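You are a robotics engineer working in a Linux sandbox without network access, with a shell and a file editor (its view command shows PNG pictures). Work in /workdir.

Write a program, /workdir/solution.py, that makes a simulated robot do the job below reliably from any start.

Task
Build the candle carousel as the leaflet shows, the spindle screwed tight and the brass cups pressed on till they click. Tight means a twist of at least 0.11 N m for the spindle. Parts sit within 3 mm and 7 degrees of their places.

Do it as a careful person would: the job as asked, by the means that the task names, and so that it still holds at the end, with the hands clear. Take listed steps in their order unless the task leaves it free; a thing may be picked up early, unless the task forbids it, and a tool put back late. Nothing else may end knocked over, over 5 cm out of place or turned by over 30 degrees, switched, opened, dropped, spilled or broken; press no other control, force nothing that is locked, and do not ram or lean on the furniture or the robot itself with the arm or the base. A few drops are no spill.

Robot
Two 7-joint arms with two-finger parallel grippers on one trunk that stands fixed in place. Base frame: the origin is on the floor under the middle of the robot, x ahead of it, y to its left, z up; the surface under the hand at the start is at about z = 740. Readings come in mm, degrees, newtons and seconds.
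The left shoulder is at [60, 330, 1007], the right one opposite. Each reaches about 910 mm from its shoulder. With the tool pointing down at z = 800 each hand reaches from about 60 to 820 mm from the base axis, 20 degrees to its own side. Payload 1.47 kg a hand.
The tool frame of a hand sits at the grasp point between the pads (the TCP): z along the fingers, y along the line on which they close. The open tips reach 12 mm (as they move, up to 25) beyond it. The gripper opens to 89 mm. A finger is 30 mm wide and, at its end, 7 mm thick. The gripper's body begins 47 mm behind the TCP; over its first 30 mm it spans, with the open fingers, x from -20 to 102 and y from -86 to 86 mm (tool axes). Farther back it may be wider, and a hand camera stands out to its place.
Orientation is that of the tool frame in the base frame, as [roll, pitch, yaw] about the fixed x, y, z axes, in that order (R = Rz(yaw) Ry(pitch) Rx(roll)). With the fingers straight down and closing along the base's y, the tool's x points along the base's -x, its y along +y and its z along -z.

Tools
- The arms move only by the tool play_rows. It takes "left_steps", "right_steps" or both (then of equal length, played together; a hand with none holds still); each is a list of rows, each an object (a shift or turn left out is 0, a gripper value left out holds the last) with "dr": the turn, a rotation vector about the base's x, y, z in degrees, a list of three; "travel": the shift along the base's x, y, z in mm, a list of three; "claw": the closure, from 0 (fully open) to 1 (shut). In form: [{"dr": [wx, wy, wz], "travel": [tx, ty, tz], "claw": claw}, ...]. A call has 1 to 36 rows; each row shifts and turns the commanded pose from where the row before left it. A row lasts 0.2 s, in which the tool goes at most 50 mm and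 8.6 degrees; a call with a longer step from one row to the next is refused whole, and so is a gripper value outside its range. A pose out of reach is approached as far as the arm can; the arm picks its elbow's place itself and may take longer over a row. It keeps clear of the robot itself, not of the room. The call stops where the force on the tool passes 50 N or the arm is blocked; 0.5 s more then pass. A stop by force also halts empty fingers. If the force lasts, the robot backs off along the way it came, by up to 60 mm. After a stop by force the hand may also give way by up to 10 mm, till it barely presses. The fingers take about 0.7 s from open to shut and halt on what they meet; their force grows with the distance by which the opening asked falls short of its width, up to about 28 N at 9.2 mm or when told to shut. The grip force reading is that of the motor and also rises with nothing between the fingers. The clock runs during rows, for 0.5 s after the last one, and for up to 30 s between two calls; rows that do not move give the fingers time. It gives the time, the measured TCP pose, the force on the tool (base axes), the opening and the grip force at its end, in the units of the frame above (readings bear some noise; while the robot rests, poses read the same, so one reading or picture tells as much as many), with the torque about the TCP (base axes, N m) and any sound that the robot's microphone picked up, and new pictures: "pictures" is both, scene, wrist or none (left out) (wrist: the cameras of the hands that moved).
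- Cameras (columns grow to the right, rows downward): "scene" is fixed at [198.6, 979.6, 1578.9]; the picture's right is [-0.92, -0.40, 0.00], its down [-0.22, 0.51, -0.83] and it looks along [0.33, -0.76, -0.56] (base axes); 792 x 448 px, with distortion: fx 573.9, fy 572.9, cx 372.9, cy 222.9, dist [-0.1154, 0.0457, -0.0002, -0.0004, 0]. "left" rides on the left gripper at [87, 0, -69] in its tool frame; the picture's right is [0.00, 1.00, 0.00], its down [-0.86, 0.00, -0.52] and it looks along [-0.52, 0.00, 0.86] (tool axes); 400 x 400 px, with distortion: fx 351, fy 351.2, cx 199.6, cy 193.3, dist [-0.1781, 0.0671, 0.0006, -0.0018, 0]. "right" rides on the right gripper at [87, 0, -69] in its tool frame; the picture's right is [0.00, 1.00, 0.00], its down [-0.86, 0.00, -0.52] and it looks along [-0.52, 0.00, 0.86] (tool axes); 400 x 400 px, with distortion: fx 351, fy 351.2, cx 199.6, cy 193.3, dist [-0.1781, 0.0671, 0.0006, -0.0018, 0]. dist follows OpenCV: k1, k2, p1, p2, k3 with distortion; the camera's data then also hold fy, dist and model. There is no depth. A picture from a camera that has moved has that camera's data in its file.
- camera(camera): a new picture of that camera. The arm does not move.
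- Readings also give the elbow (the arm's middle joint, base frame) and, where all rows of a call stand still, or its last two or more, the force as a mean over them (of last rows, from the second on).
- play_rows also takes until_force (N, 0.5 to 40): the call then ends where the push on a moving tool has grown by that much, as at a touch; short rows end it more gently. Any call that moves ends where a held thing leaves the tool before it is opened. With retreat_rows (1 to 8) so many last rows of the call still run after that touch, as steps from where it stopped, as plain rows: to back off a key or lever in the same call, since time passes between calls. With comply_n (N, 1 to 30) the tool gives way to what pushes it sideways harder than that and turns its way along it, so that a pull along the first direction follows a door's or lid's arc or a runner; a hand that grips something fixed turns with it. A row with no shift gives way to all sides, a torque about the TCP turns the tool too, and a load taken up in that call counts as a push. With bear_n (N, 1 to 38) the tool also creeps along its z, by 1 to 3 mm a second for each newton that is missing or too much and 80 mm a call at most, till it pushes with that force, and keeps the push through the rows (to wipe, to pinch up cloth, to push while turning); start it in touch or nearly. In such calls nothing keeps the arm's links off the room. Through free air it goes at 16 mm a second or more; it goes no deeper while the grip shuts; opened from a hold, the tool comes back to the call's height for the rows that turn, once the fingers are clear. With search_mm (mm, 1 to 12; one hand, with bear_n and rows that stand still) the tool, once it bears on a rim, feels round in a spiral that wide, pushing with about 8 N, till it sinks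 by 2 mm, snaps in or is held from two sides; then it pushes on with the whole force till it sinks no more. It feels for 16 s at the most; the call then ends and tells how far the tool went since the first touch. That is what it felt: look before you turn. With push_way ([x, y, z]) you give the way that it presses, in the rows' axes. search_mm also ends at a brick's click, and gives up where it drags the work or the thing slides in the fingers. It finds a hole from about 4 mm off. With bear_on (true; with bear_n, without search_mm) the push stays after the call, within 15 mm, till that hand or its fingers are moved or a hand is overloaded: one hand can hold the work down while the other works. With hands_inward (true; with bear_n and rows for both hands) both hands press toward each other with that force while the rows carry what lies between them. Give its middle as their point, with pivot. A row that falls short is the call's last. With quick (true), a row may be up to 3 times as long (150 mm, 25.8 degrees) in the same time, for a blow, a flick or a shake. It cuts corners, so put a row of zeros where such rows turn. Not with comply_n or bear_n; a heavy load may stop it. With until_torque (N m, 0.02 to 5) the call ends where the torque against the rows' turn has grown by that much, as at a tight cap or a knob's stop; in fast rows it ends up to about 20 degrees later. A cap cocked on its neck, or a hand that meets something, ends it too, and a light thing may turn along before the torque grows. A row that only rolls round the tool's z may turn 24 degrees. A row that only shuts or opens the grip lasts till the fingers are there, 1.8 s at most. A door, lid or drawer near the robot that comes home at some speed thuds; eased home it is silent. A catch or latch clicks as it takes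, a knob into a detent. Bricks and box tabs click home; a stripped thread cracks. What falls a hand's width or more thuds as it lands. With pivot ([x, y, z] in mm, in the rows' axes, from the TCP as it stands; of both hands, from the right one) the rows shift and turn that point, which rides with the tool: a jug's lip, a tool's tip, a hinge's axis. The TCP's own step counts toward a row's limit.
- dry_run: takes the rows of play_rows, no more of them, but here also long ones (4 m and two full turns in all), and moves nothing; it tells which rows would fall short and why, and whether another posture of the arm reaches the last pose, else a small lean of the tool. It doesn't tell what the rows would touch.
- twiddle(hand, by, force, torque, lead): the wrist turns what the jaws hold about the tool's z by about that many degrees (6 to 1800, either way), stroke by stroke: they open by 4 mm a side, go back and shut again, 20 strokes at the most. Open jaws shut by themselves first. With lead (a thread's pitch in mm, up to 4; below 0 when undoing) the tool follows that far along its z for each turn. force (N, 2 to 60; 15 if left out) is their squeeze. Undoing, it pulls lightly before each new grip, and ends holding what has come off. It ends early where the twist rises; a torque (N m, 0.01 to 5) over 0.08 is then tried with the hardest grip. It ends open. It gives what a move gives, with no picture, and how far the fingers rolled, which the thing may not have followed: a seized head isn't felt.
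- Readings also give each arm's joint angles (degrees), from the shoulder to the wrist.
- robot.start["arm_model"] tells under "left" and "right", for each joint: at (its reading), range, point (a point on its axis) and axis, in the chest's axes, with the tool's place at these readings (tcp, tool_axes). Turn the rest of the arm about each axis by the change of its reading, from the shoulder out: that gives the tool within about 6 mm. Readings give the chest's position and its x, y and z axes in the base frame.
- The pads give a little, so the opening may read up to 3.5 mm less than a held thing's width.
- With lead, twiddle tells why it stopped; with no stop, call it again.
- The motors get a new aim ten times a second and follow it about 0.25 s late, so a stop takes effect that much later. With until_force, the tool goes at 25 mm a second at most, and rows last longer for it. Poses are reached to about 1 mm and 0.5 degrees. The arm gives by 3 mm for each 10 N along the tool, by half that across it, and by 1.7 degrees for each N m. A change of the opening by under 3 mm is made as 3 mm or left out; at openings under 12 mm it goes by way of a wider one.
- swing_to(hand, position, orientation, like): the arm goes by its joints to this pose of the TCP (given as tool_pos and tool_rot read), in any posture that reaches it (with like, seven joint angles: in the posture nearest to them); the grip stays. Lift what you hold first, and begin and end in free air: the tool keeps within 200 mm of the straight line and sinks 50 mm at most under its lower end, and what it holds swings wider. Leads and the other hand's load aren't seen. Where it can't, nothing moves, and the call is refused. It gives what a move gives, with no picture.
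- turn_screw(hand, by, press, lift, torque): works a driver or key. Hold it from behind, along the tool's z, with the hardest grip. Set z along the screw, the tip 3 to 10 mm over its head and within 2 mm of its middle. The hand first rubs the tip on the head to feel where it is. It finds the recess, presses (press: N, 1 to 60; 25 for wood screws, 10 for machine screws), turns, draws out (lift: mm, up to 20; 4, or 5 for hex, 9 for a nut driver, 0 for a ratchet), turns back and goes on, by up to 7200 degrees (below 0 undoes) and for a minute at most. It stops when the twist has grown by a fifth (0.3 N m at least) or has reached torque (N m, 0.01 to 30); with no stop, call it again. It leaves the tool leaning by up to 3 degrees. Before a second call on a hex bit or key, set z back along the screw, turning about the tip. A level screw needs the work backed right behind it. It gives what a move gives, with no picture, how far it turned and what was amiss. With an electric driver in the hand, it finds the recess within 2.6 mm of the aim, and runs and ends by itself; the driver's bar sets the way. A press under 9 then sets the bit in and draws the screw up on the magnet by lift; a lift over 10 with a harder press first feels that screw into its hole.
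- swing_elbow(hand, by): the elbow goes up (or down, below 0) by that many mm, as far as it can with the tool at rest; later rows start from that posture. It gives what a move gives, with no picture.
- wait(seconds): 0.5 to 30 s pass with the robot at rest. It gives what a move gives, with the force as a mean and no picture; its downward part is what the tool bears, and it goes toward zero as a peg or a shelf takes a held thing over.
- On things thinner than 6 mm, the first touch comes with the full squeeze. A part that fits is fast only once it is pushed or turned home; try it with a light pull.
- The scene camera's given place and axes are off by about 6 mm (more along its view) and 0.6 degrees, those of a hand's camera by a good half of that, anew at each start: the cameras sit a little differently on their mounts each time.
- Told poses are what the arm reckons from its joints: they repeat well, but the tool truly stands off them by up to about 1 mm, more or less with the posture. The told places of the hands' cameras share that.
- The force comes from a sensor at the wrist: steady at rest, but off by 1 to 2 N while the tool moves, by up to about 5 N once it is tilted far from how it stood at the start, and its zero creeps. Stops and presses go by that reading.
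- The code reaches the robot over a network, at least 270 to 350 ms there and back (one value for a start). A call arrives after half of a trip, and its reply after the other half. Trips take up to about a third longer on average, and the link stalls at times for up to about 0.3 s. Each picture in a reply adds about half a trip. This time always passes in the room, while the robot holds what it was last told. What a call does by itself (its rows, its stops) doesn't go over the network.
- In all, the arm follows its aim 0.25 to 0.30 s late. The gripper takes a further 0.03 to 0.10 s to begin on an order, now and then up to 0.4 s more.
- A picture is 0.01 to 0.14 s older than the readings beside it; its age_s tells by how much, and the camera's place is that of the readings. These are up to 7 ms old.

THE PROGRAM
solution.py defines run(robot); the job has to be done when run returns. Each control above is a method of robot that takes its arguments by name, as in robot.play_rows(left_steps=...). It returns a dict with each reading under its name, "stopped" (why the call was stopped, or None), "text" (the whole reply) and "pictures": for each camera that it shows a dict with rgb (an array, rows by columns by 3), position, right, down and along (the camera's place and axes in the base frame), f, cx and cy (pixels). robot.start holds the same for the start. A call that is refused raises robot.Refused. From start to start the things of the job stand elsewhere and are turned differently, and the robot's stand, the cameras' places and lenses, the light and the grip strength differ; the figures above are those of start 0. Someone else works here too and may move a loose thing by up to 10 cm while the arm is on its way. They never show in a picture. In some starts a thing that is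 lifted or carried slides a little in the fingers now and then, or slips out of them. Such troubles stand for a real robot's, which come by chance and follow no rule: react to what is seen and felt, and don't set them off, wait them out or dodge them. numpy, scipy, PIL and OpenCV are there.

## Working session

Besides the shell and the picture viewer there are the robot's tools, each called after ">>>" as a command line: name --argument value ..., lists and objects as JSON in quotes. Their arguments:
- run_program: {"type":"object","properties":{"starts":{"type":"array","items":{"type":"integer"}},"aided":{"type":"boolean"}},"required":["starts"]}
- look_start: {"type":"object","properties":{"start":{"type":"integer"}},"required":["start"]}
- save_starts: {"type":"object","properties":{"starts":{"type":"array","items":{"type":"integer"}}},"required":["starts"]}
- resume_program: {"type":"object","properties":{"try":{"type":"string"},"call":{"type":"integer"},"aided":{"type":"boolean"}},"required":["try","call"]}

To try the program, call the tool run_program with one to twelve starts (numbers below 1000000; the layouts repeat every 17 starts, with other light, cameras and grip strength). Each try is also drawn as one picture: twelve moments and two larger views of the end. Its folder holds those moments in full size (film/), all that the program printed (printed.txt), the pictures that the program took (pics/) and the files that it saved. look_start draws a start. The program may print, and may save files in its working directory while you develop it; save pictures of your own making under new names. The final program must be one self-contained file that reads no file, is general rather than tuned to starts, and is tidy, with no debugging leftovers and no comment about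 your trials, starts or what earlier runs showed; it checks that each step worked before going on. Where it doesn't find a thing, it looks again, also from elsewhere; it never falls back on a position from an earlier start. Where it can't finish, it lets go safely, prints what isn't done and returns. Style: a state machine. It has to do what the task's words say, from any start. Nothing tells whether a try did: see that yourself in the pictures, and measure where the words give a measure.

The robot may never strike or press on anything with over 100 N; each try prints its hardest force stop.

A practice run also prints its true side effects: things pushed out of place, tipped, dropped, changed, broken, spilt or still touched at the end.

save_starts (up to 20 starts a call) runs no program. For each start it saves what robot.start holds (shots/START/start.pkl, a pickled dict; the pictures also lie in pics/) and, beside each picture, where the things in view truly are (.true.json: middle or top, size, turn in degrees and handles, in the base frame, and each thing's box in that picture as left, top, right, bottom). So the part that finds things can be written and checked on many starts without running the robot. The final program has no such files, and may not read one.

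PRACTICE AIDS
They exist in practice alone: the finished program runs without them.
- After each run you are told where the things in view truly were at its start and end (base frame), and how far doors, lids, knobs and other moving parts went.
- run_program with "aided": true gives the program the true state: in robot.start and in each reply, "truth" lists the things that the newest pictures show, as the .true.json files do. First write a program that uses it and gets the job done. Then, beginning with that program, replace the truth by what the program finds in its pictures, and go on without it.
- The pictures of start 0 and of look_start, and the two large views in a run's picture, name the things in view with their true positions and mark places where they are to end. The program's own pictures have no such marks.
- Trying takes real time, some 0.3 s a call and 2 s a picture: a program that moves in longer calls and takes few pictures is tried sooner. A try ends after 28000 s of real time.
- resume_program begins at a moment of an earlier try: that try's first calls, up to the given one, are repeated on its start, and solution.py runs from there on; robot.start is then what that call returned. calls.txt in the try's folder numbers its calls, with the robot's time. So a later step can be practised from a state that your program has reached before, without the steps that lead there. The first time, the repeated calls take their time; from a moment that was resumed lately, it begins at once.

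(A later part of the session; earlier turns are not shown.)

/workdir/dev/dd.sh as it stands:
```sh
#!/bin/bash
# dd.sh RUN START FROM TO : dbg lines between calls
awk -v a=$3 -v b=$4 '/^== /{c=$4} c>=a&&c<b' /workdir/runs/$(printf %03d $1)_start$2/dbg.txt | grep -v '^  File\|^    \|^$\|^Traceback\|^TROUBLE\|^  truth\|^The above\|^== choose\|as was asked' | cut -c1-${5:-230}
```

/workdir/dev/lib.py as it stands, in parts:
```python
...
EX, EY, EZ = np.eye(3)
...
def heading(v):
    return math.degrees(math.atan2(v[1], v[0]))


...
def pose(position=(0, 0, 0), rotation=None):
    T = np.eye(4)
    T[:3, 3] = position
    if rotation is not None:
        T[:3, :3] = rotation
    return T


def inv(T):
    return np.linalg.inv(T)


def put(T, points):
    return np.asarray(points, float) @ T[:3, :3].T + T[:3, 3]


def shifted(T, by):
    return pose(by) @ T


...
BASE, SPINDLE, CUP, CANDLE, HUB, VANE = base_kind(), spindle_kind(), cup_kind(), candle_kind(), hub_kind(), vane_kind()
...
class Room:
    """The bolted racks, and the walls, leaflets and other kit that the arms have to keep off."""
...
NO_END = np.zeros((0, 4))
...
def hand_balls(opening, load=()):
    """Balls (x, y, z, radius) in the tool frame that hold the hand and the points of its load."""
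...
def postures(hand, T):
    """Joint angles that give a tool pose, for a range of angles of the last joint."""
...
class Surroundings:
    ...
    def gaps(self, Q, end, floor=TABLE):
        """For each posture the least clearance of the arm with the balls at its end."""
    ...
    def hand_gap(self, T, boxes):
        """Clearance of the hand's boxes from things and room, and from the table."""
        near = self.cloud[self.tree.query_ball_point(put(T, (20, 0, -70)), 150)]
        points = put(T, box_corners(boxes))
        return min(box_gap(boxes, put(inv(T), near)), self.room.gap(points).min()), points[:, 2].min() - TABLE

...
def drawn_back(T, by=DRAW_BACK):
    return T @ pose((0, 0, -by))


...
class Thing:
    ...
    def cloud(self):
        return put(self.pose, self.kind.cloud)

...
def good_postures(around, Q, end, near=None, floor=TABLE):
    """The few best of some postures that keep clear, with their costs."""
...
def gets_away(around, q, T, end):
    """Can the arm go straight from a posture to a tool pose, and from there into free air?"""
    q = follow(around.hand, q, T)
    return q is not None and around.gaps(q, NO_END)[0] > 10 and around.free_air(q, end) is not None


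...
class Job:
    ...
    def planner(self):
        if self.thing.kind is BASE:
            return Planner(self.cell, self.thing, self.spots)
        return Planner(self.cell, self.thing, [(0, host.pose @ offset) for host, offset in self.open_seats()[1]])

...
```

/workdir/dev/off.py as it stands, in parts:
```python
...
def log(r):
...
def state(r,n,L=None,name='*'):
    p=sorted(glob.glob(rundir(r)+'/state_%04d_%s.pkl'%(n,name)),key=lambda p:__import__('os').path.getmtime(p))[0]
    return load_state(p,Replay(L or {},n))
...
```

View /workdir/view/a.png

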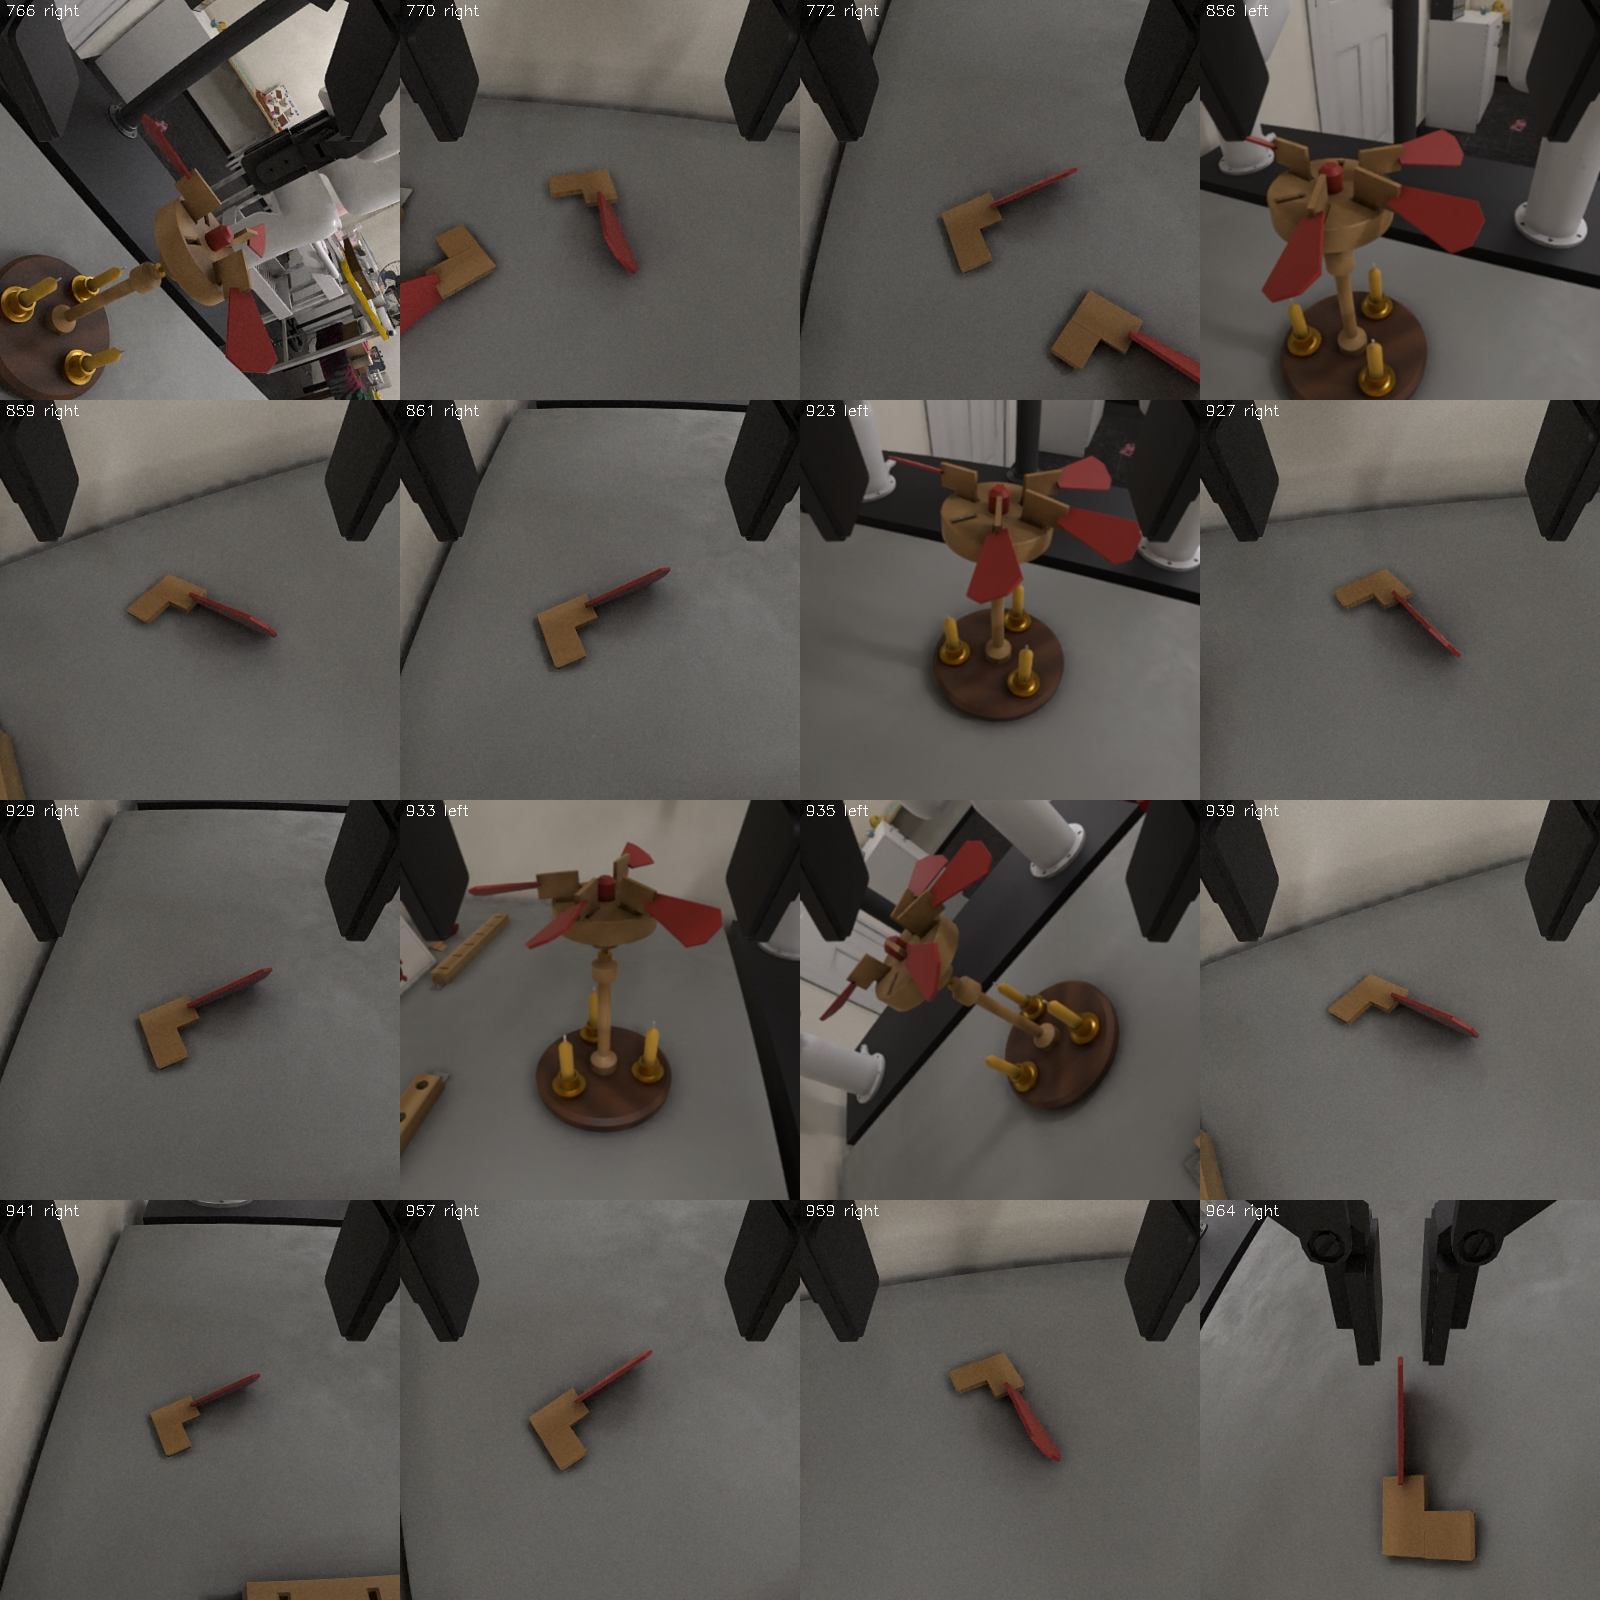

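```bash
cd /workdir/dev; cat m3_arm.py; grep -n "class Room" -A45 m1b_parts.py
```

```text
# ---------------------------------------------------------------- the arms

SHOULDER = {"left": np.array([60.0, 330, 1007]), "right": np.array([60.0, -330, 1007])}
MIRROR = {"left": np.array([-1.0, 1, -1, 1, -1, 1, -1]), "right": np.ones(7)}
LOW, HIGH = np.array([[-175.0, -116, -175, 12, -175, -95, -175], [175, 118, 175, 170, 175, 178, 175]])
UPPER, FORE, WRIST = np.array([[52.5, 0, 293], [-77.5, 0, 342.5], [-76, 0, 246.8]])
PARKED = {"left": np.array([-20.0, -38, 0, 132, 0, 86, 0]), "right": np.array([-6.0, -44, 3, 131, 2, 92, 0])}
ASIDE = {"left": np.array([-70.0, -38, 0, 132, 0, 86, 0]), "right": PARKED["right"]}
MIDWAY = np.array([0.0, 0, 0, 120, 0, 70, 0])
JOINT_AXES, BENT_BACK, STRETCHED = (2, 1, 2, 1, 2, 1, 2), 10, 31
# Each link as capsules in its own frame: link, one end, other end, radius.
CAPSULES = [(0, (0, 0, -260), (0, 0, -130), 60), (0, (0, 0, -110), (0, 0, 0), 48),
            (1, (0, -5, 0), (0, 95, 0), 48), (1, (0, 95, 0), (0, 90, 80), 42),
            (1, (0, 90, 80), (0, 0, 110), 44), (1, (0, 0, 110), (0, 0, 200), 46),
            (2, (-52, 0, -110), (-52, 0, -15), 46), (2, (-52, 0, -60), (0, 0, 0), 46), (2, (0, 5, 0), (0, -88, 0), 45),
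            (3, (0, -88, 0), (-65, -85, 85), 38), (3, (-65, -85, 85), (-77, 0, 100), 42),
            (3, (-77, 0, 100), (-77, 0, 190), 42),
            (4, (0, 0, -160), (0, -60, -80), 36), (4, (0, -60, -80), (0, -68, 0), 32), (4, (0, -65, 0), (0, 25, 0), 40),
            (5, (0, 15, 0), (-76, 0, -10), 42), (5, (-76, 0, -10), (-76, 0, 70), 42)]
BALLS = np.array([(link, *centre, radius) for link, a, b, radius in CAPSULES
                  for centre in np.linspace(a, b, int(math.dist(a, b) / 40) + 2)])
LINK_SOLIDS = {hand: [[Solid(np.r_[a + r * directions(14), b + r * directions(14)] * [1, side, 1], GREY, False)
                       for link, a, b, r in CAPSULES if link == k] for k in range(6)]
               for hand, side in zip(HANDS, (-1, 1))}
WALL_MARGIN = np.array([0, -10, 16, 16, 8, 0, 0])
NO_END = np.zeros((0, 4))
TRUNK = box((-300, 130), (-190, 190), (0, 1500))


def hand_balls(opening, load=()):
    """Balls (x, y, z, radius) in the tool frame that hold the hand and the points of its load."""
    y, tip = opening / 2, tip_reach(opening)
    balls = [(-45, 0, -102, 32), (92, 0, -82, 34), (58, 0, -108, 26)]
    for s in (-1, 1):
        balls += [(0, s * 26, -74, 44), (0, s * 20, -130, 48), (0, s * (y + 5), tip - 14, 21),
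                  (0, s * (y + 10), tip - 45, 24), (0, s * (36 + 0.75 * y), -58 - 0.4 * y, 28)]
    load = np.reshape(load, (-1, 3))
    load = load[np.unique((load / 10).round(), axis=0, return_index=True)[1]]
    return np.r_[balls, np.c_[load, np.full(len(load), 6)]]


def links(hand, Q):
    """Origins and axes of the seven links for rows of joint angles; the last is the tool."""
    Q = np.atleast_2d(Q) * MIRROR[hand] + [0, 0, 0, 0, 0, 0, 180]
    axes = list(itertools.accumulate((rot_about(axis, Q[:, k]) for k, axis in enumerate(JOINT_AXES)), np.matmul))
    shoulder = np.tile(SHOULDER[hand], (len(Q), 1))
    elbow = shoulder + axes[2] @ UPPER
    wrist = elbow + axes[3] @ FORE
    return np.stack([shoulder, shoulder, elbow, elbow, wrist, wrist, wrist + axes[5] @ WRIST], 1), np.stack(axes, 1)


def tool_at(hand, q):
    origins, axes = links(hand, q)
    return pose(origins[0, 6], axes[0, 6])


def balls_at(hand, Q, end):
    """Centres (for each row of joint angles), radii and links of the balls that hold an arm with its end."""
    origins, axes = links(hand, Q)
    balls = np.r_[BALLS * [1, 1, MIRROR[hand][0], 1, 1], np.c_[np.full(len(end), 6), end]]
    link = balls[:, 0].astype(int)
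    return origins[:, link] + np.einsum("nkij,kj->nki", axes[:, link], balls[:, 1:4]), balls[:, 4], link


def postures(hand, T):
    """Joint angles that give a tool pose, for a range of angles of the last joint."""
    q7 = np.arange(-170.0, 171, 2)
    R = T[:3, :3] @ rot_z(-q7 - 180)
    d = np.einsum("nij,ni->nj", R, T[:3, 3] - SHOULDER[hand] - R @ WRIST)
    with np.errstate(invalid="ignore"):
        bend = np.arccos(((d * d).sum(1) - UPPER @ UPPER - FORE @ FORE) / (2 * norm(UPPER) * norm(FORE)))
        q4 = np.degrees(bend + math.atan2(*UPPER[::2]) - math.atan2(*FORE[::2]))
        v = rot_y(-q4) @ UPPER + FORE
        q5 = np.degrees(np.arcsin(-d[:, 1] / v[:, 0]))
    rows = np.flatnonzero(np.isfinite(q5))
    q5 = np.r_[q5[rows], 180 - q5[rows]]
    R, d, v, q4, q7 = (x[np.tile(rows, 2)] for x in (R, d, v, q4, q7))
    q6 = np.degrees(np.arctan2(v[:, 0] * np.cos(np.radians(q5)), v[:, 2]) - np.arctan2(d[:, 0], d[:, 2]))
    U = R @ rot_y(-q6) @ rot_z(-q5) @ rot_y(-q4)
    q1, q2 = np.degrees([np.arctan2(U[:, 1, 2], U[:, 0, 2]), np.arccos(U[:, 2, 2].clip(-1, 1))])
    q3 = np.degrees(np.arctan2(U[:, 2, 1], -U[:, 2, 0]))
    Q = wrap(np.r_[np.c_[q1, q2, q3, q4, q5, q6, q7], np.c_[q1 + 180, -q2, q3 + 180, q4, q5, q6, q7]] * MIRROR[hand])
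    return Q[(slack(Q) > 5) & (Q[:, 3] > STRETCHED)]


def slack(Q):
    return np.minimum(Q - LOW, HIGH - Q).min(-1)


def strain(Q):
    """Cost of postures: near joint limits, stretched out, twisted, leaning back or with the wrist bent backward."""
    near_limits = (np.maximum(0, 28 - np.minimum(Q - LOW, HIGH - Q)) ** 2).sum(-1)
    near_limits += np.maximum(0, 48 - Q[..., 3]) ** 2
    odd = (np.maximum(0, abs(Q[..., :3] - [25, 30, 0]) - [55, 75, 35]) ** 2).sum(-1)
    backward = 4 * (Q[..., 5] < BENT_BACK) + 0.1 * np.maximum(0, BENT_BACK - Q[..., 5])
    twisted = 0.06 * abs(Q[..., 2]) + 0.03 * abs(Q[..., 4])
    return 0.04 * near_limits + 0.008 * odd + backward + twisted + 0.1 * np.maximum(0, Q[..., 1])


def steps_between(a, b):
    """Postures that split a swing into pieces which the robot takes as meant: short ones where the wrist bends back."""
    longest = [20] * 6 + [40] if min(a[5], b[5]) < BENT_BACK else [70] * 6 + [150]
    if (abs(b - a) <= longest).all():
        return [b]
    return steps_between(a, (a + b) / 2) + steps_between((a + b) / 2, b)


def follow(hand, q, T):
    """The posture that a straight move from q to a tool pose ends in, or None if the arm can't make it."""
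    for _ in range(60):
        origins, axes = (x[0] for x in links(hand, q))
        error = np.r_[T[:3, 3] - origins[6], 3 * turn_of(T[:3, :3] @ axes[6].T)]
        if norm(error) < 0.3:
            return q
        spins = axes[range(7), :, JOINT_AXES] * MIRROR[hand][:, None]
        jacobian = np.c_[np.radians(np.cross(spins, origins[6] - origins[[0, 0, 0, 2, 4, 4, 6]])), 3 * spins].T
        step = jacobian.T @ np.linalg.solve(jacobian @ jacobian.T + 0.01 * np.eye(6), error * min(1, 40 / norm(error)))
        q = q + step
        if slack(q) < 2 or q[3] < STRETCHED - 4 or abs(step).max() > 45:
            break
    return None


class Surroundings:
    """What an arm has to keep off: table, room, a cloud of things, itself and the other arm's balls."""

    def __init__(self, cell, hand, cloud, other):
        self.room, self.floor, self.whim, self.rng = cell.room, cell.floor, cell.whim, cell.rng
        self.hand, self.cloud, self.tree, self.other = hand, cloud, cKDTree(cloud), other

    def beside(self, other):
        """The same surroundings with the other arm elsewhere."""
        around = copy.copy(self)
        around.other = other
        return around

    def gaps(self, Q, end, floor=TABLE):
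        """For each posture the least clearance of the arm with the balls at its end."""
        centres, radii, link = balls_at(self.hand, Q, end)
        moving = centres[:, link > 0]
        gap = np.minimum(self.tree.query(moving, distance_upper_bound=130)[0], moving[..., 2] - floor)
        gap = np.minimum(gap, TRUNK.distance(moving) + 100 * (link[link > 0] < 4))
        if self.room:
            gap = np.minimum(gap, self.room.gap(moving) - WALL_MARGIN[link[link > 0]])
        gap = (gap - radii[link > 0]).min(1)
        forearm = np.r_[(link[:len(BALLS)] < 4) | (BALLS[:, 3] < -70), np.zeros(len(end), bool)]
        pairs = [(link == 6, centres[:, forearm], radii[forearm] - 10),
                 (link >= 4, centres[:, link < 2], radii[link < 2] - 10),
                 (link > 1, self.other[0], self.other[1])]
        for own, others, sizes in pairs:
            own_centres = centres[:, own]
            squares = ((own_centres ** 2).sum(2)[:, :, None] + (others ** 2).sum(2)[:, None]
                       - 2 * own_centres @ others.transpose(0, 2, 1))
            gap = np.minimum(gap, (np.sqrt(abs(squares)) - radii[own, None] - sizes).min((1, 2), initial=999))
        return gap

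    def hand_gap(self, T, boxes):
        """Clearance of the hand's boxes from things and room, and from the table."""
        near = self.cloud[self.tree.query_ball_point(put(T, (20, 0, -70)), 150)]
        points = put(T, box_corners(boxes))
        return min(box_gap(boxes, put(inv(T), near)), self.room.gap(points).min()), points[:, 2].min() - TABLE

    def free_air(self, q, end, rising=12):
        """The nearest posture straight above q, or else aslant, from which the arm can swing freely; or None."""
        T, least = tool_at(self.hand, q), min(self.gaps(q, end)[0] - 6, 2)
        for slant in [EZ, unit(EZ + 0.6 * unit([430 - T[0, 3], -T[1, 3], 0])), -T[:3, 2], *directions(40)[:rising]]:
            raised = q
            for lift in range(15, 230, 15):
                if raised is None or self.gaps(raised, end)[0] < least:
                    break
                if self.gaps(raised, end, self.floor)[0] > 12:
                    return raised
                raised = follow(self.hand, raised, shifted(T, lift * slant))
        return None

    def way_up(self, q, end):
        """For an arm with no straight way into free air: the posture there that its joints reach best."""
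        rng = np.random.default_rng(2)
        Q = q + rng.normal(0, 1, (900, 7)) * rng.choice([4, 8, 16], (900, 1))
        Q = Q[(slack(Q) > 8) & (Q[:, 3] > STRETCHED)]
        Q = Q[np.argsort(norm(Q - q) + 20 * np.maximum(0, 16 - self.gaps(Q, end, self.floor)))[:60]]
        return min(Q, key=lambda p: norm(p - q) - 8 * min(self.gaps(np.linspace(q, p, 16)[1:], end).min(), 20))

    @staticmethod
    def steps(a, b):
        return np.linspace(a, b, int(abs(a - b).max() / 3) + 2)

    def passable(self, a, b, end, margin):
        Q = self.steps(a, b)
        return all(self.gaps(part, end, self.floor).min() > margin for part in (Q[2::5], Q) if len(part))

    def waypoints(self, a, b, end, wanted):
        """Some free postures near a and b, between them and drawn in toward the shoulder."""
        rng = np.random.default_rng(3)
        nodes = a + rng.uniform(0, 1, (700, 1)) * (b - a)
        nodes += rng.normal(0, 1, (700, 7)) * rng.choice([8, 18, 40], (700, 1))
        nodes[:200] = rng.choice([a, b], 200) + rng.normal(0, 12, (200, 7))
        nodes[200:400, :4] = rng.uniform([-30, -60, -30, 50], [70, 20, 30, 140], (200, 4))
        nodes = nodes[slack(nodes) > 8]
        raised = [follow(self.hand, q, shifted(tool_at(self.hand, q), EZ * h)) for q in (a, b) for h in (40, 90, 150)]
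        nodes = np.r_[[PARKED[self.hand]] + [q for q in raised if q is not None], rng.permutation(nodes)]
        return nodes[self.gaps(nodes, end, self.floor) > wanted + 4][:150]

    def explore(self, a, b, end, margin):
        """Postures along a winding way from a to b, found by growing free paths from both till they meet."""
        rng, trees = self.rng, [[[a]], [[b]]]
        for _ in range(700):
            trees.reverse()
            aim = rng.choice([a, b, PARKED[self.hand]]) + rng.normal(0, rng.choice([15, 40]), 7)
            ways = []
            for tree in trees:
                path = min(tree, key=lambda path: norm(path[-1] - aim))
                Q = self.steps(path[-1], aim)
                free = np.cumprod((self.gaps(Q, end, self.floor) > margin + 2) & (slack(Q) > 3)).sum()
                if free < min(3, len(Q)):
                    break
                aim = Q[free - 1 - (free < len(Q))]
                tree.append(path + [aim])
                ways += path[1:] + [aim]
                if tree is trees[1] and free == len(Q):
                    return np.array(ways)
        return np.zeros((0, 7))

    def chain(self, a, b, nodes, end, wanted, margin):
        """The cheapest passable chain from a to b over any of the nodes, or None."""
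        nodes = np.r_[[a, b], nodes]
        tips = links(self.hand, nodes)[0][:, 6]
        cost = norm(nodes[:, None] - nodes) + 0.3 * norm(tips[:, None] - tips) + 20
        cost += cost ** 2 / 400 + 3 * strain(nodes) + 0.02 * np.maximum(0, 70 - self.gaps(nodes, end)) ** 2
        cost[0, 1] = cost[1, 0] = 0
        checked = set()
        for _ in range(250):
            before = dijkstra(cost, indices=0, return_predecessors=True)[1]
            chain = [1]
            while chain[0] > 0:
                chain.insert(0, before[chain[0]])
            if chain[0] < 0:
                break
            for i, j in zip(chain, chain[1:]):
                least = margin if min(i, j) < 2 else wanted
                if (i, j) not in checked and not self.passable(nodes[i], nodes[j], end, least):
                    cost[i, j] = cost[j, i] = 0
                    break
                checked.add((i, j))
            else:
                return list(nodes[chain])
        return None

    def route(self, a, b, end):
        """Postures that lead from a to b with the joints moving evenly from each to the next, or None."""
        at_ends = self.gaps(np.array([a, b]), end, self.floor).min() - 4
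        for wanted, find_nodes in ((21, self.waypoints), (9, self.waypoints), (min(9, at_ends), self.explore)):
            margin = min(wanted, at_ends)
            if self.passable(a, b, end, margin):
                return [a, b]
            route = self.chain(a, b, find_nodes(a, b, end, wanted), end, wanted, margin)
            if route:
                return route
        return None
252:class Room:
253-    """The bolted racks, and the walls, leaflets and other kit that the arms have to keep off."""
254-
255-    RACKS = [box((-15.8, 15.8), (-67.5, 67.5), (0, 22), WOOD), box((106.5, 141.5), (-585, -295), (0, 23.4), WOOD)]
256-    LEAFLETS = [Solid([(x, y, z) for y in ys for x, z in ((188, 0), (366, 270), (385, 0))], GREY, False)
257-                for ys in ((-368, 58), (333, 770))]
258-    OTHER_KIT = [box((62, 100), (178, 340), (0, 48), GREY, False), box((72, 90), (186, 330), (0, 165), GREY, False),
259-                 box((-128, 0), (243, 350), (0, 24), GREY, False), box((-150, 160), (385, 800), (0, 130), GREY, False)]
260-    RIGHT_WALL, BACK_WALL = -750.0, 388.0
261-    HOLES = [(0, y, 5) for y in (-50, 0, 50)]
262-
263-    def __init__(self, T):
264-        self.pose = T
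265-        self.cloud = put(T, cloud_of(self.RACKS, 5))
266-
267-    def gap(self, points):
268-        """Distance of each point from walls, leaflets and the other kit."""
269-        local = put(inv(self.pose), points)
270-        gaps = [local[..., 1] - self.RIGHT_WALL, self.BACK_WALL - local[..., 0]]
271-        return np.min(gaps + [solid.distance(local) for solid in self.LEAFLETS + self.OTHER_KIT], axis=0)
272-
273-    def screens(self):
274-        return [(self.RACKS + self.LEAFLETS + self.OTHER_KIT, self.pose)]
275-
276-
```

```bash
cd /workdir/dev; cat > u1.py <<'E'
from off import *
import collections, sys
L=log((27,123))
job=state((27,123),861,L,'pick')
cell,thing=job.cell,job.thing
print('room',cell.room.pose[:3,3],heading(cell.room.pose[:,0]),'wall y',cell.room.pose[1,3]+Room.RIGHT_WALL,'thing',thing.spot,thing.cloud.min(0),thing.cloud.max(0))
P=job.planner()
cnt=collections.Counter()
def why(around,kind,grasp,part,tool,slide=0*EX):
    Q=postures(around.hand,tool)
    if not len(Q): return 'reach'
    for T in [drawn_back(tool,d) for d in (0,18,36,55)]+[shifted(tool,slide+EZ*h) for h in (3,20,45)]:
        gap,above=around.hand_gap(T,grasp.boxes)
        if above<1.2: return 'table'
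        if gap<2: return 'handgap'
    G=good_postures(around,Q,NO_END)
    if not G: return 'posture %d'%(around.gaps(Q,NO_END).max()//10*10)
    empty, loaded = hand_balls(grasp.opening), hand_balls(grasp.width, put(inv(tool) @ part, kind.cloud))
    r=[]
    for e,q in G:
        r.append((gets_away(around,q,drawn_back(tool),empty),gets_away(around,q,shifted(tool,slide),loaded)))
    return str(r)
for k,g in enumerate(VANE.grasps):
    for spin in VANE.spins:
        part=thing.pose@spin
        w=why(P.around['right'],VANE,g,part,part@g.tool)
        cnt[w]+=1
        if w not in('table','reach'): print(k,w,np.round((part@g.tool)[:3,2],2),np.round((part@g.tool)[:3,0],2))
print(cnt)
E
python3 u1.py | tail -50
```

```text
Traceback (most recent call last):
  File "/workdir/dev/u1.py", line 5, in <module>
    cell,thing=job.cell,job.thing
               ^^^^^^^^
AttributeError: 'tuple' object has no attribute 'cell'
```

```bash
cd /workdir/dev; sed -i "s/^job=state((27,123),861,L,'pick')/job=state((27,123),861,L,'pick')[0]/" u1.py; python3 u1.py | tail -50; cat x_dev.py
```

```text
242 handgap [-0.12 -0.66 -0.74] [ 0.62 -0.63  0.46]
244 handgap [-0.32 -0.75 -0.59] [ 0.62 -0.63  0.46]
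245 handgap [ 0.08 -0.54 -0.84] [ 0.62 -0.63  0.46]
246 handgap [ 0.28 -0.37 -0.88] [ 0.62 -0.63  0.46]
247 handgap [-0.12 -0.66 -0.74] [ 0.93 -0.35  0.16]
248 handgap [-0.12 -0.66 -0.74] [ 0.8  -0.51  0.32]
249 handgap [-0.12 -0.66 -0.74] [ 0.4  -0.71  0.58]
250 handgap [-0.12 -0.66 -0.74] [ 0.15 -0.75  0.65]
251 handgap [-0.12 -0.66 -0.74] [-0.62  0.63 -0.46]
252 handgap [ 0.28 -0.37 -0.88] [-0.62  0.63 -0.46]
253 handgap [ 0.08 -0.54 -0.84] [-0.62  0.63 -0.46]
254 handgap [-0.32 -0.75 -0.59] [-0.62  0.63 -0.46]
256 handgap [-0.12 -0.66 -0.74] [-0.93  0.35 -0.16]
257 handgap [-0.12 -0.66 -0.74] [-0.8   0.51 -0.32]
258 handgap [-0.12 -0.66 -0.74] [-0.4   0.71 -0.58]
259 handgap [-0.12 -0.66 -0.74] [-0.15  0.75 -0.65]
260 handgap [ 0.04 -0.8  -0.59] [ 0.63 -0.44  0.64]
262 handgap [-0.16 -0.88 -0.45] [ 0.63 -0.44  0.64]
263 handgap [ 0.24 -0.67 -0.7 ] [ 0.63 -0.44  0.64]
264 handgap [ 0.42 -0.5  -0.76] [ 0.63 -0.44  0.64]
265 handgap [ 0.04 -0.8  -0.59] [ 0.81 -0.32  0.49]
266 handgap [ 0.04 -0.8  -0.59] [ 0.41 -0.53  0.74]
267 handgap [ 0.04 -0.8  -0.59] [ 0.16 -0.58  0.8 ]
269 handgap [ 0.42 -0.5  -0.76] [-0.63  0.44 -0.64]
270 handgap [ 0.24 -0.67 -0.7 ] [-0.63  0.44 -0.64]
273 handgap [ 0.04 -0.8  -0.59] [-0.81  0.32 -0.49]
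276 handgap [ 0.2  -0.89 -0.41] [ 0.6  -0.21  0.77]
279 handgap [ 0.4  -0.76 -0.52] [ 0.6  -0.21  0.77]
280 handgap [ 0.56 -0.57 -0.6 ] [ 0.6  -0.21  0.77]
283 handgap [ 0.2  -0.89 -0.41] [ 0.38 -0.31  0.87]
284 handgap [ 0.2  -0.89 -0.41] [ 0.13 -0.39  0.91]
580 handgap [-0.07  0.18 -0.98] [ 0.35 -0.92 -0.19]
585 handgap [-0.07  0.18 -0.98] [-0.35  0.92  0.19]
606 handgap [ 0.12 -0.3  -0.95] [ 0.34 -0.88  0.32]
609 handgap [ 0.12 -0.3  -0.95] [-0.34  0.88 -0.32]
615 handgap [-0.23  0.62 -0.75] [-0.27  0.7   0.66]
618 handgap [ 0.2  -0.52 -0.83] [ 0.3  -0.78  0.56]
621 handgap [ 0.2  -0.52 -0.83] [-0.3   0.78 -0.56]
627 handgap [-0.3   0.78 -0.56] [-0.2   0.52  0.83]
630 handgap [ 0.25 -0.65 -0.72] [ 0.26 -0.67  0.69]
639 handgap [-0.33  0.85 -0.4 ] [-0.15  0.38  0.91]
694 handgap [ 0.03 -0.06 -1.  ] [ 0.36 -0.93  0.07]
699 handgap [ 0.03 -0.06 -1.  ] [-0.36  0.93 -0.07]
714 handgap [ 0.12 -0.3  -0.95] [ 0.34 -0.88  0.32]
719 handgap [ 0.12 -0.3  -0.95] [-0.34  0.88 -0.32]
734 handgap [ 0.2  -0.52 -0.83] [ 0.3  -0.78  0.56]
739 handgap [ 0.2  -0.52 -0.83] [-0.3   0.78 -0.56]
749 handgap [-0.3   0.78 -0.56] [-0.2   0.52  0.83]
769 handgap [-0.33  0.85 -0.4 ] [-0.15  0.38  0.91]
Counter({'table': 580, 'reach': 220, 'handgap': 180})
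# ---- dev hooks
import pickle as _pk, time as _tm, os as _os, io as _io, sys as _sys
_LOG = []; _N = [0]; _T0 = _tm.time(); _OUT = []; OFFLINE = False
def _fmt(x):
    if isinstance(x, np.ndarray): return '[' + ' '.join(_fmt(v) for v in x) + ']'
    if isinstance(x, (float, np.floating)): return '%.2f' % x if abs(x) < 10 else '%.1f' % x
    if isinstance(x, (list, tuple)): return '(' + ' '.join(_fmt(v) for v in x) + ')'
    return str(x)
def dbg(*a):
    line = ' '.join(_fmt(x) for x in a)
    if OFFLINE: _sys.stdout.write(line + '\n')
    else:
        with open('dbg.txt', 'a') as f: f.write(line + '\n')
_KINDS = {k.name: k for k in KIT}
_GR = {id(g): (k.name, i) for k in KIT for i, g in enumerate(k.grasps)}
_LS = {id(s): (h, i) for h in HANDS for i, s in enumerate(LINK_SOLIDS[h])}
_CL = {c.__name__: c for c in (Job, Cell, Eyes, Thing, Room, View, Stance, Solid, Grasp)}
class _P(_pk.Pickler):
    def persistent_id(s, o):
        if isinstance(o, Kind): return ('k', o.name)
        if id(o) in _GR: return ('g',) + _GR[id(o)]
        if id(o) in _LS: return ('l',) + _LS[id(o)]
        if o is s.robot: return ('r',)
        if isinstance(o, type) and o.__name__ in _CL: return ('c', o.__name__)
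class _U(_pk.Unpickler):
    def persistent_load(s, p):
        if p[0] == 'k': return _KINDS[p[1]]
        if p[0] == 'g': return _KINDS[p[1]].grasps[min(p[2], len(_KINDS[p[1]].grasps) - 1)]
        if p[0] == 'l': return LINK_SOLIDS[p[1]][p[2]]
        if p[0] == 'c': return _CL[p[1]]
        return s.robot
def _solid_state(s): return (s.corners, s.material, s.crisp)
Solid.__getstate__ = _solid_state
Solid.__setstate__ = lambda s, st: Solid.__init__(s, *st)
def _view_state(v):
    d = dict(v.__dict__); d.pop('maps'); d['image'] = cv2.imencode('.png', (d['image'] * 64).round().clip(0, 255).astype(np.uint8))[1]; return d
def _view_set(v, d):
    v.__dict__.update(d); v.image = v.image.astype(np.float32) if v.image.ndim == 3 else cv2.imdecode(v.image, 1).astype(np.float32) / 64; v.maps = v.materials()
View.__getstate__ = _view_state; View.__setstate__ = _view_set
def dbg_state(job, state):
    dbg('== %s call %d t %.0f real %.0f cpu %.0f' % (state.__name__, _N[0], job.cell.reading['t'], _tm.time() - _T0, _tm.process_time()), job.thing and job.thing.kind.name)
    if OFFLINE or state.__name__ in ('choose', 'recover'): return
    with open('state_%04d_%s.pkl' % (_N[0], state.__name__), 'wb') as f:
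        p = _P(f); p.robot = job.cell.robot; p.dump(job)
def load_state(path, robot):
    u = _U(open(path, 'rb')); u.robot = robot; job = u.load()
    fresh = Job(type('R', (), {'start': {}})())
    for a, b in ((job, fresh), (job.cell, fresh.cell)):
        for k, v in b.__dict__.items(): a.__dict__.setdefault(k, v)
    for t in job.cell.things:
        if t.hand: job.cell.engaged.setdefault(t.hand, t.grasp.opening)
    n, name = _os.path.basename(path)[6:-4].split('_', 1); _N[0] = int(n)
    return job, getattr(job, name)
_call = Cell.call
class _Tap:
    def __init__(s, robot): s.robot, s.Refused = robot, robot.Refused
    def __getattr__(s, control):
        def f(**a):
            reply = getattr(s.robot, control)(**a); _N[0] += 1
            if not OFFLINE:
                with open('log%d.pkl' % (_N[0] // 200), 'ab') as f: _pk.dump((_N[0], control, a, reply), f)
            return reply
        return f
def _logged(self, control, **a):
    robot = self.robot; self.robot = _Tap(robot)
    try: reply = _call(self, control, **a)
    except Refusal as e:
        dbg('   refused', str(e)[:300], a.get('like') and np.array(a['like']), a.get('hand') and self.joints(a['hand']), a.get('position')); raise
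    finally: self.robot = robot
    extra = [l for l in reply['text'].split('\n') if 'sound' in l.lower() or 'heard' in l.lower() or 'leant' in l or 'touch' in l and 'stopped' not in l]
    if reply.get('stopped') or extra: dbg('   call', _N[0], control, reply.get('stopped'), extra)
    if control == 'swing_to':
        dq = abs(self.joints(a['hand']) - a['like']).max()
        if dq > 6: dbg('   swing dq', dq, self.joints(a['hand']), np.array(a['like']))
    return reply
Cell.call = _logged
_go = Cell.go
def _logged_go(self, hand, q, make_way=True):
    _go(self, hand, q, make_way)
    dq = abs(self.joints(hand) - q).max(); gap = self.surroundings(hand).gaps(self.joints(hand), NO_END)[0]
    if dq > 10 or gap < 12: dbg('   go dq', dq, 'gap', gap, self.joints(hand), q)
Cell.go = _logged_go
RESUME = None
_inspect = Job.inspect
def inspect(self):
    out = _inspect(self)
    dbg("  truth", [(t["name"], t["centre"], t["tilt"]) for t in self.cell.reading.get("truth", []) if "rotor" in t["name"]])
    return out
Job.inspect = inspect
def run(robot):
    if RESUME: job, state = load_state(RESUME, robot); job.cell.reading.update(robot.start)
    else: job = Job(robot); state = job.orient
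    job.run(state)
    dbg('end real %.0f' % (_tm.time() - _T0))
    for t in job.cell.things: dbg(t.kind.name, t.spot, t.pose[:3, 2], 'mounted' if t.host else t.hand or '')
```

```bash
cd /workdir/dev; python3 u1.py | head -3; python3 - <<'E'
from off import *
L=log((27,123))
for n in (766,772,780,785,861,874,929,941):
    try: job=state((27,123),n,L,'pick')[0]
    except Exception as e: continue
    print(n,[(t.kind.name,np.round(t.spot).tolist()) for t in job.cell.things if t.loose])
E
./dd.sh 27 123 0 45 200 | grep -E "search vane|refit vane"
```

```text
room [610.32720164 245.49323515 740.39003962] -0.019080130572218038 wall y -504.5067648486769 thing [ 568.06549649 -342.14267698  754.14506518] [ 550.82347906 -405.14956357  739.67674309] [ 623.33515938 -316.31965642  774.22319192]
9 handgap [-0.63  0.44 -0.64] [-0.04  0.8   0.59]
13 handgap [-0.38  0.31 -0.87] [ 0.2  -0.89 -0.41]
772 [('base', [404.0, 124.0, 764.0]), ('vane', [568.0, -342.0, 754.0]), ('vane', [568.0, -343.0, 753.0]), ('vane', [681.0, -265.0, 754.0])]
785 [('base', [403.0, 123.0, 762.0]), ('vane', [568.0, -342.0, 754.0]), ('vane', [567.0, -343.0, 754.0]), ('vane', [680.0, -265.0, 754.0])]
861 [('base', [399.0, 119.0, 762.0]), ('vane', [568.0, -342.0, 754.0]), ('vane', [568.0, -343.0, 753.0])]
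874 [('base', [397.0, 119.0, 762.0]), ('vane', [568.0, -342.0, 754.0]), ('vane', [568.0, -342.0, 754.0])]
929 [('base', [399.0, 119.0, 763.0]), ('vane', [568.0, -343.0, 753.0]), ('vane', [568.0, -343.0, 753.0])]
941 [('base', [398.0, 119.0, 762.0]), ('vane', [568.0, -342.0, 753.0])]
  search vane [670.7 -266.5 755.0] 257 ([679.5 -265.5 753.6] 0.97 205 0.67)
  search vane [565.0 -340.9 755.0] 216 ([568.1 -343.3 753.4] 0.97 150 0.72)
  search vane [722.4 -26.9 755.0] 192 ([713.5 -25.2 753.5] 0.95 179 0.77)
  search vane [486.9 -128.9 755.0] 165 ([486.6 -129.5 753.2] 0.89 99 0.60)
  search vane [572.2 -198.7 755.0] 141 ([567.1 -198.3 753.4] 0.97 146 0.71)
  search vane [817.7 -227.2 755.0] 100 ([821.7 -238.9 756.3] 0.89 150 0.51)
  refit vane [679.5 -265.5 753.6] 0.97 203 0.82 8135.9
  refit vane [568.1 -343.3 753.4] 0.98 150 0.78 5794.0
  refit vane [713.5 -25.2 753.5] 0.95 177 0.81 6527.8
  refit vane [486.6 -129.5 753.2] 0.89 101 0.75 3503.2
  refit vane [567.1 -198.3 753.4] 0.97 146 0.85 4652.1
  refit vane [821.7 -238.9 756.3] 0.89 106 0.79 3020.1Exception ignored on flushing sys.stdout:
BrokenPipeError: [Errno 32] Broken pipe
```

```bash
cd /workdir/dev; grep -nE "^== (locate|survey)|refit vane|search vane" /workdir/runs/027_start123/dbg.txt | sed -n '16,75p' | cut -c1-140; grep -n "def fit_loose" -A32 m2b_fit.py
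```

```text
50:  search vane [497.4 18.4 755.0] 11 None
51:  search vane [443.8 69.0 755.0] 8 None
67:== locate call 78 t 194 real 357 cpu 59 spindle
129:== locate call 189 t 518 real 654 cpu 79 cup
131:  refit vane [715.4 -24.2 753.8] 0.99 74 0.84 2146.1
163:== locate call 241 t 608 real 775 cpu 97 cup
190:== locate call 269 t 672 real 848 cpu 109 cup
217:== locate call 308 t 740 real 935 cpu 117 cup
248:== locate call 351 t 819 real 1049 cpu 130 candle
293:== locate call 411 t 917 real 1185 cpu 151 candle
321:== locate call 453 t 996 real 1276 cpu 163 candle
350:== locate call 499 t 1076 real 1384 cpu 178 hub
354:  refit vane [488.1 -126.7 754.0] 0.95 126 0.94 1742.8
358:== locate call 512 t 1107 real 1416 cpu 184 hub
360:  refit vane [488.9 -127.1 753.4] 0.82 100 0.78 2165.4
362:== locate call 518 t 1122 real 1432 cpu 187 hub
364:  refit vane [489.0 -128.3 753.8] 0.93 167 0.82 3580.2
391:== locate call 562 t 1198 real 1524 cpu 199 vane
392:  refit vane [489.0 -128.4 753.4] 0.97 199 0.93 2447.2
393:  refit vane [567.6 -197.0 753.9] 0.91 168 0.84 4254.2
433:== locate call 636 t 1338 real 1686 cpu 224 vane
434:  refit vane [714.7 -24.0 753.6] 0.95 195 0.89 3634.2
474:== locate call 705 t 1454 real 1825 cpu 238 vane
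475:  refit vane [567.4 -341.8 754.1] 0.98 43 1.00 130.5
476:  refit vane [566.6 -198.0 753.4] 0.93 185 0.78 2508.6
477:  search vane [546.0 -332.4 755.0] 17 ([567.4 -344.3 752.4] 0.74 32 0.49)
523:== locate call 766 t 1582 real 2014 cpu 257 vane
524:  refit vane [571.6 -343.6 757.8] 0.96 133 0.85 2762.3
525:  refit vane [567.4 -344.3 752.4] 0.95 106 0.86 2758.7
526:  search vane [670.8 -274.7 755.0] 82 ([680.6 -264.9 753.5] 0.93 189 0.86)
554:== locate call 780 t 1633 real 2105 cpu 287 vane
555:  refit vane [567.7 -342.4 753.6] 0.94 133 0.84 2746.4
556:  refit vane [567.6 -342.7 753.2] 1.00 33 0.81 2744.6
557:  refit vane [680.6 -264.9 753.5] 0.97 194 0.80 3994.6
608:== locate call 856 t 1783 real 2283 cpu 305 vane
609:  refit vane [567.5 -342.1 754.5] 0.93 122 0.89 2644.2
610:  refit vane [566.7 -343.1 753.5] 0.95 97 0.88 2673.4
640:== locate call 868 t 1827 real 2346 cpu 332 vane
641:  refit vane [568.1 -342.1 754.1] 0.98 160 0.92 2659.2
642:  refit vane [567.5 -342.7 753.1] 0.97 111 0.91 2654.6
672:== locate call 880 t 1874 real 2417 cpu 360 vane
673:  refit vane [568.0 -342.4 753.6] 0.98 153 0.88 2711.9
674:  refit vane [567.9 -342.4 753.5] 0.98 144 0.87 2715.2
704:== locate call 891 t 1919 real 2476 cpu 387 vane
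705:  refit vane [567.9 -342.4 753.8] 0.99 172 0.87 2902.3
706:  refit vane [568.0 -342.4 753.9] 0.99 151 0.85 2913.0
736:== locate call 901 t 1962 real 2526 cpu 412 vane
737:  refit vane [568.1 -342.5 753.9] 0.95 145 0.87 3625.3
738:  refit vane [568.1 -342.6 753.9] 0.95 140 0.82 3625.1
768:== locate call 912 t 2010 real 2579 cpu 439 vane
769:  refit vane [567.5 -342.9 753.9] 0.91 104 0.87 2656.2
770:  refit vane [567.3 -343.3 753.6] 1.00 52 0.79 2692.3
800:== locate call 923 t 2054 real 2631 cpu 465 vane
801:  refit vane [567.6 -342.3 753.6] 0.97 163 0.90 2541.4
802:  refit vane [566.2 -343.5 751.4] 0.98 158 0.92 2540.4
832:== locate call 935 t 2101 real 2682 cpu 489 vane
833:  refit vane [567.9 -342.7 753.3] 0.51 49 0.34 2919.5
834:  refit vane [568.0 -342.6 753.5] 0.92 164 0.87 2664.1
842:== locate call 953 t 2157 real 2740 cpu 511 vane
843:  refit vane [536.5 -324.6 753.4] 0.97 194 0.88 2882.3
186:def fit_loose(kind, T, evidence, views, screens, spread=LOOSE, datum=None, reaches=(10, 6, 3, 2)):
187-    """Fit a loose part from a pose, and from that pose's look-alike.
188-
189-    Returns the body that fits better, unless that one would have to balance on its tip.
190-    """
191-    bodies = []
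192-    for start in [T] + ([] if kind.twin is None or T[2, 2] > 0.95 else [T @ kind.twin]):
193-        body = Body(kind.solids, start, spread, feet=kind.hull)
194-        fit([body], views, screens, reaches, datum)
195-        bodies.append(settle(kind, body, views, screens, datum))
196-        bodies[-1].rate(kind, evidence)
197-    return max(bodies, key=lambda body: (body.pose[2, 2] > -0.97, body.support * body.count * body.match))
198-
199-
200-def best_of(kind, evidence, screens, rotations, positions, tries):
201-    """Polish and fit the most promising of many resting poses; returns the body that fits best, or None."""
202-
203-    def likelihood(axes):
204-        return np.where(kind.stands & (axes[..., 2, 2] > 0.999), 1.25, 1)
205-
206-    score = weigh(evidence, kind.skin, rotations, positions)[0] * likelihood(rotations)
207-    views, anchors, best, top = [e.view for e in evidence], positions + rotations @ kind.anchor, None, 0
208-    for _ in range(tries):
209-        if not len(score) or score.max() < 60:
210-            break
211-        k = score.argmax()
212-        alike = angle(rotations[:, :, 2], rotations[k, :, 2]) < 25
213-        if not kind.round:
214-            alike &= angle(rotations[:, :, 0], rotations[k, :, 0]) < 25
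215-        score[alike & (norm(anchors - anchors[k]) < max(15, 0.3 * kind.reach))] = -1
216-        T = polish(kind, evidence, pose(positions[k], rotations[k]))
217-        body = fit_loose(kind, T, evidence, views, screens, reaches=(8, 5, 3, 2))
218-        merit = body.match * body.in_sight * body.support * likelihood(body.pose)
```

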